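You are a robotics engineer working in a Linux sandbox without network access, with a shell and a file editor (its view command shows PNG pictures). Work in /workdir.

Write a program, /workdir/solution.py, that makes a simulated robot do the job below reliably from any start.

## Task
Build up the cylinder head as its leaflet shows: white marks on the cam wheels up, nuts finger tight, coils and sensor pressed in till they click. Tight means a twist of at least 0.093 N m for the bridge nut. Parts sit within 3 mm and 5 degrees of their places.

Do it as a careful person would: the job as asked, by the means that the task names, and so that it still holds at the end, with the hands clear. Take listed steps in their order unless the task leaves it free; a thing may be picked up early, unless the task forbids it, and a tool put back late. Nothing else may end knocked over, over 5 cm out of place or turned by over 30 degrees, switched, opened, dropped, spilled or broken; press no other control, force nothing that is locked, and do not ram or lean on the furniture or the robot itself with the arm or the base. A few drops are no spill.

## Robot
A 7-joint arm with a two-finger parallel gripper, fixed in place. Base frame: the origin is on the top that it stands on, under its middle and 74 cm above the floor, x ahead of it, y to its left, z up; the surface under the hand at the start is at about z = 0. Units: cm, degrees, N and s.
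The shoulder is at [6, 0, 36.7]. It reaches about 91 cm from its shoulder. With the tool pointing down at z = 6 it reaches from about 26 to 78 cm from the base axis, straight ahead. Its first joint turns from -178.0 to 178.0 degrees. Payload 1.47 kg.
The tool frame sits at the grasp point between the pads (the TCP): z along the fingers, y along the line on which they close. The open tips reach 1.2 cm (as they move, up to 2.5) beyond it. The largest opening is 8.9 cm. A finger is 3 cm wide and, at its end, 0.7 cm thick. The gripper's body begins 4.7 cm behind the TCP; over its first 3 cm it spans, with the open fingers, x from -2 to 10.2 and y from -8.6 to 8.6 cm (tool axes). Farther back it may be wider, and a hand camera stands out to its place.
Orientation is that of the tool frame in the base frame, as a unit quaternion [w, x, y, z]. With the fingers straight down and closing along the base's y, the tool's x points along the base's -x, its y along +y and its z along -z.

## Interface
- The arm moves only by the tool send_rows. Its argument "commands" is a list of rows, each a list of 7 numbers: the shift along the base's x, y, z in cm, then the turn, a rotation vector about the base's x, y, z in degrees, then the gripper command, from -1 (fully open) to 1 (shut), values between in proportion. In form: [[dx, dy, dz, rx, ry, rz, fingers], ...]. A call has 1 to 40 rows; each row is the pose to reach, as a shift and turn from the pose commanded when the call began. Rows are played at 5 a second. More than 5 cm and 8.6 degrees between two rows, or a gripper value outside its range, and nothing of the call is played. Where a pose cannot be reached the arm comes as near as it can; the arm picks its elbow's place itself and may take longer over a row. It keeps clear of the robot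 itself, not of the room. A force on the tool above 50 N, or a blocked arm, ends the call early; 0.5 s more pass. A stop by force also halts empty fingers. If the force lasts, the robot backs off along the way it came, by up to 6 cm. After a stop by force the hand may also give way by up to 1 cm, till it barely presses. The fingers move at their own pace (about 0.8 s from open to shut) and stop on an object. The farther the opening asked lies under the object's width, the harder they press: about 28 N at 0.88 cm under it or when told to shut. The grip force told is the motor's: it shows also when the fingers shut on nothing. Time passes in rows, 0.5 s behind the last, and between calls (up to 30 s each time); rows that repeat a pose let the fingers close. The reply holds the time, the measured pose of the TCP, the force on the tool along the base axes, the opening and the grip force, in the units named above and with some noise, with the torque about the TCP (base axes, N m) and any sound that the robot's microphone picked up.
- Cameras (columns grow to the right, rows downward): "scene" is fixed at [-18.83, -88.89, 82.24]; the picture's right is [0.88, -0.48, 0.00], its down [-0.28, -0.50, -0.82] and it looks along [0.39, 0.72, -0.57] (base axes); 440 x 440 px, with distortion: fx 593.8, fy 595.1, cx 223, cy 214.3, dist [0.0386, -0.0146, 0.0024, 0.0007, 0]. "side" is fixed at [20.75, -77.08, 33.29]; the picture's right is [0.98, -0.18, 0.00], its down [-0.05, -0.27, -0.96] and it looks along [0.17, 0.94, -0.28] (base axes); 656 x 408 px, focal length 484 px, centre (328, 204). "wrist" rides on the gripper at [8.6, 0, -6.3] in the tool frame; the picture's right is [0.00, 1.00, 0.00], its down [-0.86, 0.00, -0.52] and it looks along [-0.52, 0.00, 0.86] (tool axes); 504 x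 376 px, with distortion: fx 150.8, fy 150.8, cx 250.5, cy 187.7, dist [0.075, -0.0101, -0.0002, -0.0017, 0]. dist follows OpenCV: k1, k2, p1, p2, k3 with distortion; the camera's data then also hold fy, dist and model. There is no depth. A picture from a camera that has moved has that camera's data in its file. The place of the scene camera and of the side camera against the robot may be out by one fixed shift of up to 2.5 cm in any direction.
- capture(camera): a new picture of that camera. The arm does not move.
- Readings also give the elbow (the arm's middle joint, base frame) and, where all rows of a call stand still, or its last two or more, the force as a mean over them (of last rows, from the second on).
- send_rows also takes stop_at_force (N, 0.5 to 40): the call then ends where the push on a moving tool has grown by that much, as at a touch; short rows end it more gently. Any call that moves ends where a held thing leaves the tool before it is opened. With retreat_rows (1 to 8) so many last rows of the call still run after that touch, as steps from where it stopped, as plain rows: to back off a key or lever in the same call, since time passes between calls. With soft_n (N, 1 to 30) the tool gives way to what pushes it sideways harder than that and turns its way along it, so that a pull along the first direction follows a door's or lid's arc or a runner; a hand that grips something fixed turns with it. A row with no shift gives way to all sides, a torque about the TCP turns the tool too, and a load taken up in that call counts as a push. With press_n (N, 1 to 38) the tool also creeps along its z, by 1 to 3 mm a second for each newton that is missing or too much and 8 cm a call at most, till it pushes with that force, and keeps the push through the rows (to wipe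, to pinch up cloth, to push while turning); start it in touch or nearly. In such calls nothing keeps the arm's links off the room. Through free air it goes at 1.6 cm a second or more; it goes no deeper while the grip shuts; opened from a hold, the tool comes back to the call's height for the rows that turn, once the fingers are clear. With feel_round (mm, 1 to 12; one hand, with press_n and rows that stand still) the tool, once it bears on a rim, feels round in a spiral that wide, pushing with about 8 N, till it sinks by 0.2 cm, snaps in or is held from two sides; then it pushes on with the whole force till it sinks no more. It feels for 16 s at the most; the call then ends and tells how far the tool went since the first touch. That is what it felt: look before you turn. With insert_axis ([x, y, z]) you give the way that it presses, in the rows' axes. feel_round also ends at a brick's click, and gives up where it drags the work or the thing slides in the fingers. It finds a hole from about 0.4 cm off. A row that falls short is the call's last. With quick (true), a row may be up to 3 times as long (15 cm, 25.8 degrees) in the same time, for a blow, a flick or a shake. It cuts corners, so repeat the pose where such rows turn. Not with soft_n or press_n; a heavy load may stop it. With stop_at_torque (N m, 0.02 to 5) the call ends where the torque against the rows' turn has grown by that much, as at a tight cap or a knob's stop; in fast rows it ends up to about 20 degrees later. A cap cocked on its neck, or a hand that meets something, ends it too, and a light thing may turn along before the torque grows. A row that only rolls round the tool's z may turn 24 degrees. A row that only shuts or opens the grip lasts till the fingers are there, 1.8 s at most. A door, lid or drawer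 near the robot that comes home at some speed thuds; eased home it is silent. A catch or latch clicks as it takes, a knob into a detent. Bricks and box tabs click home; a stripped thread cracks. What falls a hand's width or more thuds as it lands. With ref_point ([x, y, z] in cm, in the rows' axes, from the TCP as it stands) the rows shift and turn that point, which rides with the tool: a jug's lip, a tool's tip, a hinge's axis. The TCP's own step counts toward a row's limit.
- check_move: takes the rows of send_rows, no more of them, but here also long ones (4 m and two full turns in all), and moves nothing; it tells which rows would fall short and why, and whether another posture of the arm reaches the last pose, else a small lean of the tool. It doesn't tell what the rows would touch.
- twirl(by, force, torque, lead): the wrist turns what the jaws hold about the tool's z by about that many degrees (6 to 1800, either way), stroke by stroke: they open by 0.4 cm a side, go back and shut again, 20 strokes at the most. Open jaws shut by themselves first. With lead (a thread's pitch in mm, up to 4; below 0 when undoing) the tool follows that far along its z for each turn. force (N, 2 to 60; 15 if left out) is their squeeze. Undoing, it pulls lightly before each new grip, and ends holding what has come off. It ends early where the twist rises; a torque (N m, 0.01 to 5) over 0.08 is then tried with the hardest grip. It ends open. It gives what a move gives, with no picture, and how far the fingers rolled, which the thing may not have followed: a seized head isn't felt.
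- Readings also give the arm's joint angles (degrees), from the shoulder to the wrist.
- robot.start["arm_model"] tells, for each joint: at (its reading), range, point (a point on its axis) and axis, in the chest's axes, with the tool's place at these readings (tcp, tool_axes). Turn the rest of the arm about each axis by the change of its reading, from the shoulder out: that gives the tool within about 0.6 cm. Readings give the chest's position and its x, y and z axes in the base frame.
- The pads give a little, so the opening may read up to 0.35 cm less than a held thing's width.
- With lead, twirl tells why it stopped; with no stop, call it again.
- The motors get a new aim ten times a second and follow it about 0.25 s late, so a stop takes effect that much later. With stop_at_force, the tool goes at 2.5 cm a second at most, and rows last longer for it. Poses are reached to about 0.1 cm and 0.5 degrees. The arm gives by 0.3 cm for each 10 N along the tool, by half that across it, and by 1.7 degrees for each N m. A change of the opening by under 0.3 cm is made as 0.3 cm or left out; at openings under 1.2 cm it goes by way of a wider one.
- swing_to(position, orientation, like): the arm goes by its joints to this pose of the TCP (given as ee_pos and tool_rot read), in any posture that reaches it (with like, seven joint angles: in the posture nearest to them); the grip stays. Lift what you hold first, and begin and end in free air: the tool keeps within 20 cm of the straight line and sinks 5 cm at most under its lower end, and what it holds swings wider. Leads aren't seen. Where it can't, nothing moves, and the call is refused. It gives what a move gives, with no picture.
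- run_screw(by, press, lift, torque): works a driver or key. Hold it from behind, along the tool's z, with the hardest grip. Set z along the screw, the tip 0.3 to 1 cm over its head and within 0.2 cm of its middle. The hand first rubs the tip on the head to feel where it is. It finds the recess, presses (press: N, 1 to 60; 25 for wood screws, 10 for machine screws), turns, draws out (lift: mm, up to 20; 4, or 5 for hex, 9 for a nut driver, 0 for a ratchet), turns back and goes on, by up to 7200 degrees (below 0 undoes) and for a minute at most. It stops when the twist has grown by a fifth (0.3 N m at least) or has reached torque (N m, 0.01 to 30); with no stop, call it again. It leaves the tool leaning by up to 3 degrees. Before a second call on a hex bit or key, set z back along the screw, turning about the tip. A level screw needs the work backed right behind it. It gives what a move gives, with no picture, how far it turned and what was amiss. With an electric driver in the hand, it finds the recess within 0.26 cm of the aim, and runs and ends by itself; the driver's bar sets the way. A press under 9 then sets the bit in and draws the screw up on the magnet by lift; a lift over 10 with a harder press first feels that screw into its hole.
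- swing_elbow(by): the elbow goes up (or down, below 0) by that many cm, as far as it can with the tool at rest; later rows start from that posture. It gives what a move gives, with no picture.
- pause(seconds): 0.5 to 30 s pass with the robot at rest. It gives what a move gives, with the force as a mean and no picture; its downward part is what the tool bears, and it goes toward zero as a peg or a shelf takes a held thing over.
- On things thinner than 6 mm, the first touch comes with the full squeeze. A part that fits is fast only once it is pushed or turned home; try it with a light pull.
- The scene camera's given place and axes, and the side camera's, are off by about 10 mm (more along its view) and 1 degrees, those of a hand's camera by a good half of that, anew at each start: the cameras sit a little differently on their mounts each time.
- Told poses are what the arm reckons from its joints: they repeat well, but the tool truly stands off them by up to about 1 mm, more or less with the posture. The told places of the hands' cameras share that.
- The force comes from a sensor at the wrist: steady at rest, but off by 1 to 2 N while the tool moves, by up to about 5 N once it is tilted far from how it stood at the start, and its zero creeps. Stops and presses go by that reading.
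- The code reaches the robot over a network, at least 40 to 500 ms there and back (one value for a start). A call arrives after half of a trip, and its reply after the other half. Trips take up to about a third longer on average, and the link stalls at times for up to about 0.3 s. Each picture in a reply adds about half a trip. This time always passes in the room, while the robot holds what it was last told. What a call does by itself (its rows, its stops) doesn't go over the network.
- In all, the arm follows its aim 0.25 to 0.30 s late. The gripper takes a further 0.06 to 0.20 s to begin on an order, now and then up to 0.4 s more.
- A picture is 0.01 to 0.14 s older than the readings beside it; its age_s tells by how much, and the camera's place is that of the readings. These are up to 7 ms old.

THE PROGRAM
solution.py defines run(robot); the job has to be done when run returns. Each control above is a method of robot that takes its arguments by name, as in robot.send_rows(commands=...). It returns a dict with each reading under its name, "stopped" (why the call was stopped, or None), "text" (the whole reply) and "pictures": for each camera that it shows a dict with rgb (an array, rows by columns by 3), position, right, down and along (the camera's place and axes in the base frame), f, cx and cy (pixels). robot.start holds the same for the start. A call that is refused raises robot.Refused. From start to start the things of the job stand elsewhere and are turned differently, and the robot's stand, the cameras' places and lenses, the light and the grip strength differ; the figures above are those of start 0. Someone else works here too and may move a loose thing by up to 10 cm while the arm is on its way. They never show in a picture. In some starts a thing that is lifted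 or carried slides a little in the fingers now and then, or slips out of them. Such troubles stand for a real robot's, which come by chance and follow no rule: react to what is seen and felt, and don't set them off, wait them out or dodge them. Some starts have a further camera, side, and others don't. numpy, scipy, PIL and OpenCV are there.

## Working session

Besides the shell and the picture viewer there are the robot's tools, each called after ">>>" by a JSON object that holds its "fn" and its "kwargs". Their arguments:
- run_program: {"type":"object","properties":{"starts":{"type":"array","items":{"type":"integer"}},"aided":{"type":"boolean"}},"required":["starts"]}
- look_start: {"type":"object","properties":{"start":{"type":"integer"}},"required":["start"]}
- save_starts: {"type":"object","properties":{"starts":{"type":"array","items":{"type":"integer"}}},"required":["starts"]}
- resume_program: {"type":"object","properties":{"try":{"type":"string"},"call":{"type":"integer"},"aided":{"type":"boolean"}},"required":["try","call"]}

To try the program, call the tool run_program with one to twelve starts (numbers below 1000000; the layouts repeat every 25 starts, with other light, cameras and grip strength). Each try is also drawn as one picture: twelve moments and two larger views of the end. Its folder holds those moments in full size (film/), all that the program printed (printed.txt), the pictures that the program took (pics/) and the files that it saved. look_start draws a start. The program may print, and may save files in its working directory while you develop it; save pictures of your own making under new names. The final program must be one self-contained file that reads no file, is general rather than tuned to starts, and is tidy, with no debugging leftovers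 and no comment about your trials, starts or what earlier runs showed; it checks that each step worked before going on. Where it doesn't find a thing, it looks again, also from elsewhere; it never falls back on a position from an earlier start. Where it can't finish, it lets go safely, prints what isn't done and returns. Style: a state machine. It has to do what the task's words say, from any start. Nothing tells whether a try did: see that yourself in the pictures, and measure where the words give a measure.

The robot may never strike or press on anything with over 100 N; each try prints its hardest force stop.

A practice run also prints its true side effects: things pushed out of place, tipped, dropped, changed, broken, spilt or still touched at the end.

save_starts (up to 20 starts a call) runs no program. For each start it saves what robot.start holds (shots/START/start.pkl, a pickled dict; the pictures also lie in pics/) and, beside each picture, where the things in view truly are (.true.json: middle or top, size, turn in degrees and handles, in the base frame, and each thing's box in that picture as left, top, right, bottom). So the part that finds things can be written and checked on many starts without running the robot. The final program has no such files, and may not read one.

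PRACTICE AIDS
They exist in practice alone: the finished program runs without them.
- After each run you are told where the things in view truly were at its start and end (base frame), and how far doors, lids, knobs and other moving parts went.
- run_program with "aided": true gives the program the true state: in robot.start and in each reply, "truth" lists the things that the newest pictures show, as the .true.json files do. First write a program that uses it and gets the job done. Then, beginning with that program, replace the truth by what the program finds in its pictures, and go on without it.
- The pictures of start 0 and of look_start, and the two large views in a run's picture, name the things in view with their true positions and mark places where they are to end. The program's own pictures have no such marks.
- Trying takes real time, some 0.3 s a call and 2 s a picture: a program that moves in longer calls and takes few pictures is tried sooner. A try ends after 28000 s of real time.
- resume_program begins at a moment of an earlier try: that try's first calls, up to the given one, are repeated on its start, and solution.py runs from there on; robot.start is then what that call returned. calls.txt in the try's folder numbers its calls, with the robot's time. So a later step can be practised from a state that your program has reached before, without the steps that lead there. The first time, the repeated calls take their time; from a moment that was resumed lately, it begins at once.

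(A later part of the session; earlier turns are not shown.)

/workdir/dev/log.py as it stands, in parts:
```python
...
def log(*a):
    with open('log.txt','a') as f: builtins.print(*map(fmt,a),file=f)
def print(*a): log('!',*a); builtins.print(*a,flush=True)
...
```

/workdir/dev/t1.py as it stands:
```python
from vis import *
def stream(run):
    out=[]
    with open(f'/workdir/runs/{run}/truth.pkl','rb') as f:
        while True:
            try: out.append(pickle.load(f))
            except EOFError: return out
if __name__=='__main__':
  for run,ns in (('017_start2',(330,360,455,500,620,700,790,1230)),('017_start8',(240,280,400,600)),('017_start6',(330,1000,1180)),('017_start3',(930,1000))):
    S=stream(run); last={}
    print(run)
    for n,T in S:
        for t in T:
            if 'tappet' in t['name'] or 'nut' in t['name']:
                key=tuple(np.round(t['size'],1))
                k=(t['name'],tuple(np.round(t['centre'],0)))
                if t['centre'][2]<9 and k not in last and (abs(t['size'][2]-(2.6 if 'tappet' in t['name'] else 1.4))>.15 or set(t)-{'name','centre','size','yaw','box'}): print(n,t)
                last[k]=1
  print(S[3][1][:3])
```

```bash
cd /workdir/dev; python3 - <<'E'
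from t1 import *
import re
for s in (0,1,3,5,6,7,9):
    run=f'017_start{s}'; last={}
    tm={int(l.split()[0]):float(l.split()[1]) for l in open(f'/workdir/runs/{run}/calls.txt')}
    for n,T in stream(run):
        for t in T:
            if 'camshaft' in t['name'] and 'rack' not in t['name']:
                L=last.setdefault(t['name'][:3],[]); v=(t['tilt'],t['centre'][2] if t['centre'][2]<10 else 'air')
                if not L or L[-1][1:]!=v: L.append((n,*v))
    print(s,[ (l.split()[2][:3],p) for l,p in zip(open(f'/workdir/runs/{run}/log.txt').readlines(),[0]+[x.split()[1] if len(x.split())>1 else 0 for x in open(f'/workdir/runs/{run}/log.txt')]) if l.startswith('  plan') and 'tappet' not in l][:7])
    for k,v in last.items(): print('   ',k,' '.join(f'{n}:{a}@{z}' for n,a,z in v)[:330])
E
```

```text
0 [('inl', '#478'), ('exh', '#524'), ('bri', '#569'), ('bri', '#613'), ('nut', '#659'), ('nut', '#707'), ('nut', '#728')]
    inl 5:1@4.0 503:2@air 508:0@air 512:1@air 524:1@9.6 659:2@9.6 707:4@9.6 771:5@9.6 819:6@9.6
    exh 5:1@4.0 548:2@air 553:0@air 569:2@9.6 659:3@9.6 707:4@9.6 771:5@9.6 819:6@9.6
1 [('inl', '#480'), ('exh', '#525'), ('bri', '#569'), ('bri', '#614'), ('bri', '#658'), ('bri', '#702'), ('bri', '#743')]
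    inl 4:1@4.0 500:2@4.0 505:3@air 509:1@air 525:1@9.6 838:2@9.6 886:3@9.6 937:4@9.6
    exh 4:1@4.0 505:2@4.0 544:1@4.0 549:1@air 553:2@air 569:1@9.6 614:2@9.6 838:4@9.6 886:5@9.6 937:6@9.6
3 [('inl', '#460'), ('exh', '#506'), ('bri', '#551'), ('bri', '#599'), ('bri', '#639'), ('nut', '#683'), ('nut', '#731')]
    inl 5:1@4.0 485:3@air 506:2@9.6 599:3@9.6 731:4@9.6 779:5@9.6 827:6@9.6
    exh 5:1@4.0 485:2@4.0 525:1@4.0 530:1@air 535:0@air 551:1@9.6 599:2@9.6 731:3@9.6 779:5@9.6
5 [('inl', '#460'), ('exh', '#506'), ('bri', '#553'), ('bri', '#597'), ('nut', '#642'), ('nut', '#687'), ('nut', '#734')]
    inl 4:16@2.3 480:15@2.2 485:6@air 490:1@air 506:4@9.6 597:5@9.6 687:6@9.6
    exh 4:1@4.0 531:1@air 537:0@air 541:1@air 553:2@9.6 687:6@9.6
6 [('inl', '#633'), ('exh', '#679'), ('bri', '#726'), ('bri', '#771'), ('bri', '#817'), ('nut', '#863'), ('nut', '#914')]
    inl 4:5@2.3 653:5@2.2 658:4@air 662:1@air 666:2@air 679:1@9.6 863:2@9.6 914:4@9.6 963:5@9.6 1051:6@9.6
    exh 4:5@2.2 703:5@air 708:2@air 712:7@air 726:10@9.6 794:36@9.6
7 [('inl', '#533'), ('exh', '#579'), ('bri', '#622'), ('bri', '#663'), ('nut', '#708'), ('nut', '#755'), ('nut', '#804')]
    inl 4:5@2.3 553:5@2.2 558:4@air 563:1@air 579:1@9.6 804:3@9.6 848:4@9.6
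    exh 4:2@2.9 601:2@air 606:0@air 610:1@air 622:1@9.6 663:2@9.6 848:3@9.6
9 [('inl', '#540'), ('exh', '#585'), ('bri', '#631'), ('bri', '#676'), ('nut', '#722'), ('nut', '#772'), ('nut', '#821')]
    inl 4:5@2.3 560:5@2.2 565:5@air 569:0@air 585:2@9.6 722:3@9.6 772:5@9.6 870:6@9.6
    exh 4:9@2.8 610:8@air 615:1@air 631:0@9.6 772:1@9.6 821:2@9.6 870:5@9.6 926:6@9.6
```

```bash
cd /workdir && ls && ls src dev runs | head -150 && wc -l src/*.py && cat build.sh
```

```text
__pycache__
build.sh
core.py
dev
pics
runs
shots
solution.py
src
start0
v
dev:
ba.py
corr0.npy
corr0b.npy
d1.py
d2.py
d2all.sh
d3.py
d4.py
d5.py
e1.py
e2.py
e3.py
f1.py
f2.py
f3.py
f4.py
f5.py
f6.py
geo.py
h1.py
h2.py
h3.py
h4.py
h5.py
head0.npy
inv0.pkl
inv1.pkl
inv10.pkl
inv11.pkl
inv12.pkl
inv13.pkl
inv14.pkl
inv15.pkl
inv16.pkl
inv17.pkl
inv18.pkl
inv19.pkl
inv2.pkl
inv20.pkl
inv21.pkl
inv22.pkl
inv23.pkl
inv24.pkl
inv26.pkl
inv27.pkl
inv3.pkl
inv32.pkl
inv37.pkl
inv4.pkl
inv5.pkl
inv6.pkl
inv7.pkl
inv8.pkl
inv9.pkl
log.py
m1.py
m2.py
m3.py
m4.py
mos.py
p1.py
p2.py
p3.py
p4.py
p5.py
s1.py
t1.py
t2.py
t3.py
vis.py
w1.py
w2.py
w3.py
x0.npy
x_drop.py
x_swing.py
xlib.py
ylib.py

runs:
003_start0
004_start0
005_start1
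005_start2
006_start0
006_start1
006_start10
006_start11
006_start2
006_start3
006_start4
006_start5
006_start6
006_start7
006_start8
006_start9
007_start0
008_start0
009_start0
010_start0
011_start0
011_start9
012_start0
013_start12
013_start13
013_start14
013_start15
013_start16
013_start17
013_start18
013_start19
013_start20
013_start21
013_start22
013_start23
014_start10
014_start24
015_start14
015_start26
015_start27
015_start32
015_start37
016_start0
017_start0
017_start1
017_start2
017_start3
017_start4
017_start5
017_start6
017_start7
017_start8
017_start9
018_start1
019_start40
019_start41
019_start42
019_start43
019_start44
019_start45
019_start46
019_start47
019_start48
019_start49

src:
00_head.py
10_geometry.py
20_robot.py
    20 src/00_head.py
   211 src/10_geometry.py
   130 src/20_robot.py
   232 src/30_things.py
   125 src/40_view.py
   116 src/50_fit.py
   188 src/55_search.py
   141 src/60_paths.py
   226 src/62_grips.py
    62 src/63_scene.py
   158 src/64_plans.py
    64 src/65_viewpoints.py
   130 src/70_arm.py
   417 src/80_job.py
  2220 total
#!/bin/bash
# build.sh [extra dev file]  -> solution.py
cd /workdir; cat src/*.py > core.py; cat core.py $@ > solution.py; python3 -m py_compile solution.py && wc -l solution.py
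```

```bash
cd /workdir && cat src/00_head.py src/10_geometry.py src/20_robot.py
```

```text
"""Builds up a cylinder head as its leaflet shows.

The job is a state machine (see Job). It surveys the bench with the wrist camera, measures the head and
the camera's mounting, and then fits the parts in the leaflet's order. Each part is looked at again before
it is gripped, is checked in the fingers and at its seat, and is set down and gripped anew where the first
grip does not allow fitting it. Units: cm, degrees, N.
"""
import itertools
import re
from contextlib import suppress
from dataclasses import dataclass, field, replace
from enum import Enum, auto
from functools import cached_property, lru_cache

import cv2
import numpy as np
from scipy.spatial import ConvexHull
from scipy.spatial.transform import Rotation

X, Y, Z = np.eye(3)


# ---------------------------------------------------------------------------------------------------------
# Poses (4 x 4 matrices, or stacks of them) and solids
# ---------------------------------------------------------------------------------------------------------

def shift(x=0.0, y=0.0, z=0.0):
    x, y, z = np.broadcast_arrays(x, y, z)
    pose = np.tile(np.eye(4), x.shape + (1, 1))
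    pose[..., :3, 3] = np.stack([x, y, z], -1)
    return pose


def turn(axis, degrees=1.0):
    """A turn about an axis through the origin; the axis's length scales the angle."""
    vector = np.radians(degrees)[..., None] * np.asarray(axis, float)
    pose = np.tile(np.eye(4), vector.shape[:-1] + (1, 1))
    pose[..., :3, :3] = Rotation.from_rotvec(vector.reshape(-1, 3)).as_matrix().reshape(pose[..., :3, :3].shape)
    return pose


def inverse(pose):
    return np.linalg.inv(pose)


def apply(pose, points):
    return np.asarray(points, float) @ np.swapaxes(pose[..., :3, :3], -1, -2) + (
        pose[..., None, :3, 3] if np.ndim(points) > 1 else pose[..., :3, 3])


def moved(pose, offset):
    """The pose shifted along the base axes."""
    return shift(*np.moveaxis(np.asarray(offset, float), -1, 0)) @ pose


def turn_between(start, end):
    """Rotation vector, in degrees about the base axes, that leads from one pose to the other."""
    return Rotation.from_matrix(end[..., :3, :3] @ np.swapaxes(start[..., :3, :3], -1, -2)).as_rotvec(degrees=True)


def blend(start, end, shares):
    """Poses on the straight way between two poses."""
    shares = np.asarray(shares, float)
    poses = turn(turn_between(start, end), shares) @ start
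    poses[..., :3, 3] = start[:3, 3] + shares[..., None] * (end[:3, 3] - start[:3, 3])
    return poses


def length(vectors):
    return np.linalg.norm(vectors, axis=-1)


def unit(vectors):
    return vectors / np.maximum(length(vectors), 1e-9)[..., None]


def wrap(degrees, period=360.0):
    return (degrees + period / 2) % period - period / 2


def heading(vector):
    return np.degrees(np.arctan2(vector[..., 1], vector[..., 0]))


def angle_between(a, b):
    return np.degrees(np.arccos(np.clip(np.sum(unit(a) * unit(b), -1), -1, 1)))


def spread(low, high, step):
    """Evenly spaced values from low to high, at most a step apart."""
    if high - low < 1e-6:
        return np.array([(low + high) / 2])
    return np.linspace(low, high, int(np.ceil((high - low) / step - 1e-6)) + 1)


def product(*axes):
    """All combinations of the given values, as one flat array for each axis."""
    return [values.ravel() for values in np.meshgrid(*axes, indexing="ij")]


@dataclass
class Solid:
    """A box, or a cylinder round its own z axis, centred on its pose."""
    pose: np.ndarray
    half: np.ndarray
    round: bool = False

    def at(self, pose):
        return Solid(pose @ self.pose, self.half, self.round)

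    def grown(self, margin):
        return Solid(self.pose, self.half + margin, self.round)

    def local(self, points):
        return (points - self.pose[:3, 3]) @ self.pose[:3, :3]

    def distance(self, points):
        """Signed distance of the points from the surface."""
        local = np.abs(self.local(points))
        if self.round:
            over = [np.hypot(local[..., 0], local[..., 1]) - self.half[0], local[..., 2] - self.half[2]]
        else:
            over = [local[..., k] - self.half[k] for k in range(3)]
        return np.sqrt(sum(np.maximum(o, 0) ** 2 for o in over)) + np.minimum(np.maximum.reduce(over), 0)

    def entry(self, eye, rays):
        """How many of its own lengths each ray from the eye goes till it meets the solid; infinite if it misses."""
        start, way = self.local(eye), rays @ self.pose[:3, :3] + 1e-9
        near, far = -(np.copysign(self.half, way) + start) / way, (np.copysign(self.half, way) - start) / way
        enter, leave = np.maximum.reduce(near.T), np.minimum.reduce(far.T)
        if self.round:
            a, b = way[:, 0] ** 2 + way[:, 1] ** 2, way[:, :2] @ start[:2]
            root = np.sqrt(np.maximum(b * b - a * (start[:2] @ start[:2] - self.half[0] ** 2), 0))
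            enter, leave = np.maximum(enter, (-b - root) / a), np.minimum(leave, (-b + root) / a)
        return np.where((enter < leave) & (leave > 0), enter, np.inf)

    def edges(self, eye, step):
        """Points on the edges, and on a cylinder's outline as the eye sees it, and the edges' directions there."""
        def inner(half):
            return spread(-half, half, step / 2 if half < step else step)[1:-1]

        if self.round:
            radius, eye = self.half[0], self.local(eye)
            count = max(16, int(2 * np.pi * radius / step))
            rim, rim_z = product(np.arange(count) * 2 * np.pi / count, np.unique([-self.half[2], self.half[2]]))
            opening = np.arccos(min(radius / length(eye[:2] + 1e-9), 1.0))
            side, side_z = product(np.arctan2(eye[1], eye[0]) + np.array([-opening, opening]), inner(self.half[2]))
            angle = np.r_[rim, side]
            points = np.stack([radius * np.cos(angle), radius * np.sin(angle), np.r_[rim_z, side_z]], -1)
            ways = np.r_[np.cross(Z, points[:len(rim)]) / radius, np.tile(Z, (len(side), 1))]
        else:
            lines = [np.stack(product(*[inner(h) if k == axis else np.unique([-h, h]) for k, h in enumerate(self.half)]), -1)
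                     for axis in range(3)]
            points, ways = np.concatenate(lines), np.repeat(np.eye(3), [len(line) for line in lines], 0)
        return apply(self.pose, points), ways @ self.pose[:3, :3].T

    def balls(self, largest=1.5):
        """Rows of (x, y, z, radius): balls that line the solid from within."""
        radius = min(self.half.min(), largest)
        inner = self.half - radius
        if self.round:
            count = max(1, int(np.ceil(2 * np.pi * inner[0] / (1.2 * radius))))
            angle, z = product(np.arange(count) * 2 * np.pi / count, spread(-inner[2], inner[2], 1.2 * radius))
            centres = np.stack([inner[0] * np.cos(angle), inner[0] * np.sin(angle), z], -1)
        else:
            centres = np.stack(product(*[spread(-h, h, 1.4 * radius) for h in inner]), -1)
            centres = centres[(np.abs(centres) > inner - 1e-6).any(-1)]
        return np.c_[apply(self.pose, centres), np.full(len(centres), radius)]


def box(xs, ys, zs):
    spans = np.array([xs, ys, zs], float)
    return Solid(shift(*spans.mean(1)), np.abs(spans[:, 1] - spans[:, 0]) / 2)


def cylinder(radius, zs, x=0.0, y=0.0):
    return Solid(shift(x, y, np.mean(zs)), np.array([radius, radius, abs(zs[1] - zs[0]) / 2]), True)


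def circle(radius, z, x=0.0, y=0.0):
    return cylinder(radius, (z, z), x, y)


def rod(radius, xs, y=0.0, z=0.0):
    return cylinder(radius, xs).at(shift(0, y, z) @ turn(Y, 90.0))


def lattice(xs=0.0, ys=0.0, zs=0.0):
    return np.stack(product(xs, ys, zs), -1).astype(float)


def ring(radius, z, count=8):
    return apply(turn(Z, np.arange(count) * 360.0 / count), [radius, 0, z])


def placed(solids, pose):
    return [solid.at(pose) for solid in solids]


def hidden(eye, points, solids):
    """Which of the points lie behind a solid, as the eye sees them."""
    covered = np.zeros(len(points), bool)
    if len(points) and solids:
        rays = points - eye
        middles, sizes = np.array([s.pose[:3, 3] for s in solids]) - eye, length(np.array([s.half for s in solids]))
        nearest = np.clip(middles @ rays.T / np.sum(rays ** 2, 1), 0, 1)[..., None] * rays
        for k in np.flatnonzero(length(nearest - middles[:, None]).min(1) < sizes):
            covered |= solids[k].entry(eye, rays) < 1
    return covered


def balls_of(solids):
    return np.concatenate([solid.balls() for solid in solids])


def clearance(centres, radii, solids, enough=6.0):
    """For each set of balls (last but one axis), the least gap to the solids; gaps over `enough` are cut off."""
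    flat = centres.reshape(-1, 3)
    radii = np.broadcast_to(radii, centres.shape[:-1]).ravel()
    gaps = np.full(len(flat), float(enough))
    reach = enough + radii.max()
    low, high = flat.min(0) - reach, flat.max(0) + reach
    for solid in solids:
        middle, extent = solid.pose[:3, 3], np.abs(solid.pose[:3, :3]) @ solid.half
        if (middle + extent < low).any() or (middle - extent > high).any():
            continue
        near = np.flatnonzero(np.abs(flat[:, 2] - middle[2]) < extent[2] + reach)
        for axis in (0, 1):
            near = near[np.abs(flat[near, axis] - middle[axis]) < extent[axis] + reach]
        gaps[near] = np.minimum(gaps[near], solid.distance(flat[near]) - radii[near])
    return gaps.reshape(centres.shape[:-1]).min(-1)


# ---------------------------------------------------------------------------------------------------------
# The robot's shape and kinematics
# ---------------------------------------------------------------------------------------------------------

SHOULDER = np.array([6.0, 0.0, 36.7])
UPPER_ARM = np.array([5.25, 0.0, 29.3])
FOREARM = np.array([-7.75, 0.0, 34.25])
WRIST_TO_TCP = np.array([-7.6, 0.0, 24.68])
JOINT_AXES = (Z, Y, Z, Y, Z, Y, Z)
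JOINT_LIMITS = np.array([[-175, 175], [-116, 118], [-175, 175], [-3, 181], [-175, 175], [-95, 178], [-175, 175]])
FULL_GAP = 8.9
POINTING_DOWN = turn(X, 180.0)
CAMERA_MOUNT = shift(8.6, 0, -6.3) @ turn(Y, -31.1) @ turn(Z, 90.0)

BENCH = box((-150, 150), (-150, 150), (-5, 0))
STAND = [box((-13.6, 13.6), (-13.1, 22.1), (7, 10)), cylinder(11.2, (0, 7)), cylinder(3.2, (10, 150), -10, 17),
         cylinder(7.0, (10, 27), 6), cylinder(6.4, (27, 42), 6)]

# Balls (x, y, z, radius) on the links, by the number of the joint that carries them.
LINK_BALLS = {
    1: [(0, 0, 0, 5.6), (0, 5, 0, 5.6), (0, 9, 0, 5.4)],
    2: [(0, 9.5, 5, 4.8), (0, 9, 11.5, 4.8), (0, 4.5, 12, 4.8), (0, 0, 12, 4.8), (0, 0, 18, 4.8), (1.5, 0, 24, 5)],
    4: [(0, 0, 0, 5.2), (0, -4, 0, 5), (0, -8, 0, 4.8), (-4, -8, 1, 4.4), (-7.75, -7, 3, 4.4), (-7.75, -3, 6, 4.4),
        (-7.75, 0, 10, 4.4), (-7.75, 0, 16, 4.4)],
    5: [(0, 0, -13, 4.2), (0, -4, -10, 4.2), (0, -7.5, -6, 4), (0, -8, 0, 4), (0, -4, 0, 4)],
    6: [(0, 0, 0, 4.2), (-4, 0, 0, 4), (-7.6, 0, -0.5, 4), (-7.6, 0, 3, 4), (-7.6, 0, 6.5, 4)],
}


def tip_reach(gap):
    """How far the finger tips stand beyond the TCP at this opening."""
    return float(np.interp(gap, [0, 0.9, 1.8, 3.1, 4.5, 5.6, 6.7, 7.8, 8.9],
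                           [2.45, 2.5, 2.53, 2.48, 2.38, 2.2, 1.96, 1.65, 1.23]))


@lru_cache(maxsize=None)
def finger_solids(gap):
    tip, face = tip_reach(gap), gap / 2
    elbow_y, elbow_z = np.interp(gap, [0, 2.2, 8.9], [4.5, 5.3, 7.8]), np.interp(gap, [0, 2.2, 8.9], [-4.9, -5.3, -7.5])
    link = np.array([0, elbow_y - face - 1.2, elbow_z - tip + 4.8])
    one = [box((-1.55, 1.55), (face, face + 0.7), (tip - 4.3, tip)),
           box((-1.0, 1.0), (face + 0.3, face + 1.3), (tip - 4.3, tip - 1.3)),
           box((-1.3, 1.3), (face, face + 1.9), (tip - 5.6, tip - 4.0)),
           box((-1.1, 1.1), (-0.6, length(link) + 0.9), (-0.8, 0.8)).at(
               shift(0, face + 1.2, tip - 4.8) @ turn(X, np.degrees(np.arctan2(link[2], link[1]))))]
    return one + [solid.at(turn(Z, 180.0)) for solid in one]


PALM = [box((-2.6, 2.6), (-5.3, 5.3), (-10, -4.7)), box((-3.7, 3.7), (-5.3, 5.3), (-16.3, -9.5)),
        box((-5.8, -3.0), (-1.4, 1.4), (-12.7, -8.1))]
CAMERA_BODY = [box((-1.8, 1.8), (-1.6, 1.6), (-2.9, 0.3)).at(CAMERA_MOUNT),
               box((0, 6.5), (-0.6, 0.6), (-0.6, 0.6)).at(shift(3.3, 0, -12.9) @ turn(Y, -37.0))]


@lru_cache(maxsize=None)
def finger_balls(gap):
    """Balls on the two finger tips and balls on the rest of the hand, in the tool frame."""
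    fingers = balls_of(finger_solids(gap))
    tips = fingers[:, 2] > tip_reach(gap) - 3.0
    corners = lattice(BOTH * 1.55, np.outer(BOTH, gap / 2 + np.array([0, 0.7])).ravel(), tip_reach(gap))
    return np.r_[fingers[tips], np.c_[corners, np.zeros(8)]], np.concatenate([fingers[~tips], balls_of(PALM + CAMERA_BODY)])


def link_frames(joints):
    """The frames behind each of the seven joints; the last one is the tool's."""
    offsets = (SHOULDER, 0 * X, 0 * X, UPPER_ARM, FOREARM, 0 * X, WRIST_TO_TCP)
    frames, frame = [], np.eye(4)
    for k in range(7):
        frame = frame @ shift(*offsets[k]) @ turn(JOINT_AXES[k], joints[..., k] + (180.0 if k == 6 else 0.0))
        frames.append(frame)
    return frames


def tool_pose(joints):
    return link_frames(np.asarray(joints, float))[-1]


def postures(tools, rolls):
    """All joint solutions for the tool poses (n) at the given angles of the last joint (m), as (n, 4 m, 7).

    Solutions that do not exist are NaN.
    """
    hand = tools[:, None, :3, :3] @ turn(Z, 180.0 - rolls)[:, :3, :3]
    reach = tools[:, None, :3, 3] - hand @ WRIST_TO_TCP - SHOULDER
    upper, fore = length(UPPER_ARM), length(FOREARM)
    stretched = np.arctan2(UPPER_ARM[0], UPPER_ARM[2]) - np.arctan2(FOREARM[0], FOREARM[2])
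    seen = np.einsum("nmij,nmi->nmj", hand, reach)
    found = []
    with np.errstate(invalid="ignore"):
        q4 = stretched + np.arccos((length(reach) ** 2 - upper ** 2 - fore ** 2) / (2 * upper * fore))
        along = UPPER_ARM[0] * np.sin(q4) + UPPER_ARM[2] * np.cos(q4) + FOREARM[2]
        opening = np.arccos(along / np.hypot(seen[..., 0], seen[..., 2]))
        for side in (1, -1):
            q6 = side * opening - np.arctan2(seen[..., 0], seen[..., 2])
            q5 = np.pi - np.arctan2(seen[..., 1], np.cos(q6) * seen[..., 0] + np.sin(q6) * seen[..., 2])
            c4, s4, c5, s5, c6, s6 = (f(q) for q in (q4, q5, q6) for f in (np.cos, np.sin))
            up = np.stack([c6 * c5 * -s4 - s6 * c4, s5 * s4, s6 * c5 * -s4 + c6 * c4], -1)
            across = np.stack([c6 * s5, c5, s6 * s5], -1)
            up, across = (np.einsum("nmij,nmj->nmi", hand, vector) for vector in (up, across))
            q1, q2 = np.arctan2(up[..., 1], up[..., 0]), np.arccos(np.clip(up[..., 2], -1, 1))
            q3 = np.arctan2(across[..., 2], -np.cross(across, up)[..., 2])
            for a, b, c in ((q1, q2, q3), (q1 + np.pi, -q2, q3 + np.pi)):
                found.append(np.stack([a, b, c, q4, q5, q6, np.radians(rolls) + 0 * q4], -1))
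    joints = np.degrees(np.concatenate(found, 1))
    joints[..., [0, 2, 4, 5]] = wrap(joints[..., [0, 2, 4, 5]])
    return joints


def limit_margin(joints):
    return np.minimum(joints - JOINT_LIMITS[:, 0], JOINT_LIMITS[:, 1] - joints).min(-1)


def posture_cost(joints):
    """Low for postures with the elbow up and room left in each joint; infinite for impossible ones."""
    margin = limit_margin(joints)
    swivel = np.abs(np.sin(np.radians(joints[..., 1])) * np.sin(np.radians(joints[..., 2])))
    cost = (np.abs(joints[..., 2]) / 150 + 1.5 * swivel + np.abs(joints[..., 4]) / 150
            + np.maximum(12 - margin, 0) / 8 + np.maximum(np.abs(joints[..., 6]) - 130, 0) / 60
            + np.maximum(55 - joints[..., 3], 0) / 15)
    return np.where((margin > 2) & (joints[..., 3] > 33), cost, np.inf)


def arm_balls(joints):
    """Centres (..., n, 3) and radii (n) of the balls on the links, and the joint that carries each."""
    frames = link_frames(joints)
    centres = [apply(frames[k - 1], np.array(balls)[:, :3]) for k, balls in LINK_BALLS.items()]
    radii, carriers = np.array([(ball[3], k) for k, balls in LINK_BALLS.items() for ball in balls]).T
    return np.concatenate(centres, -2), radii, carriers
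```

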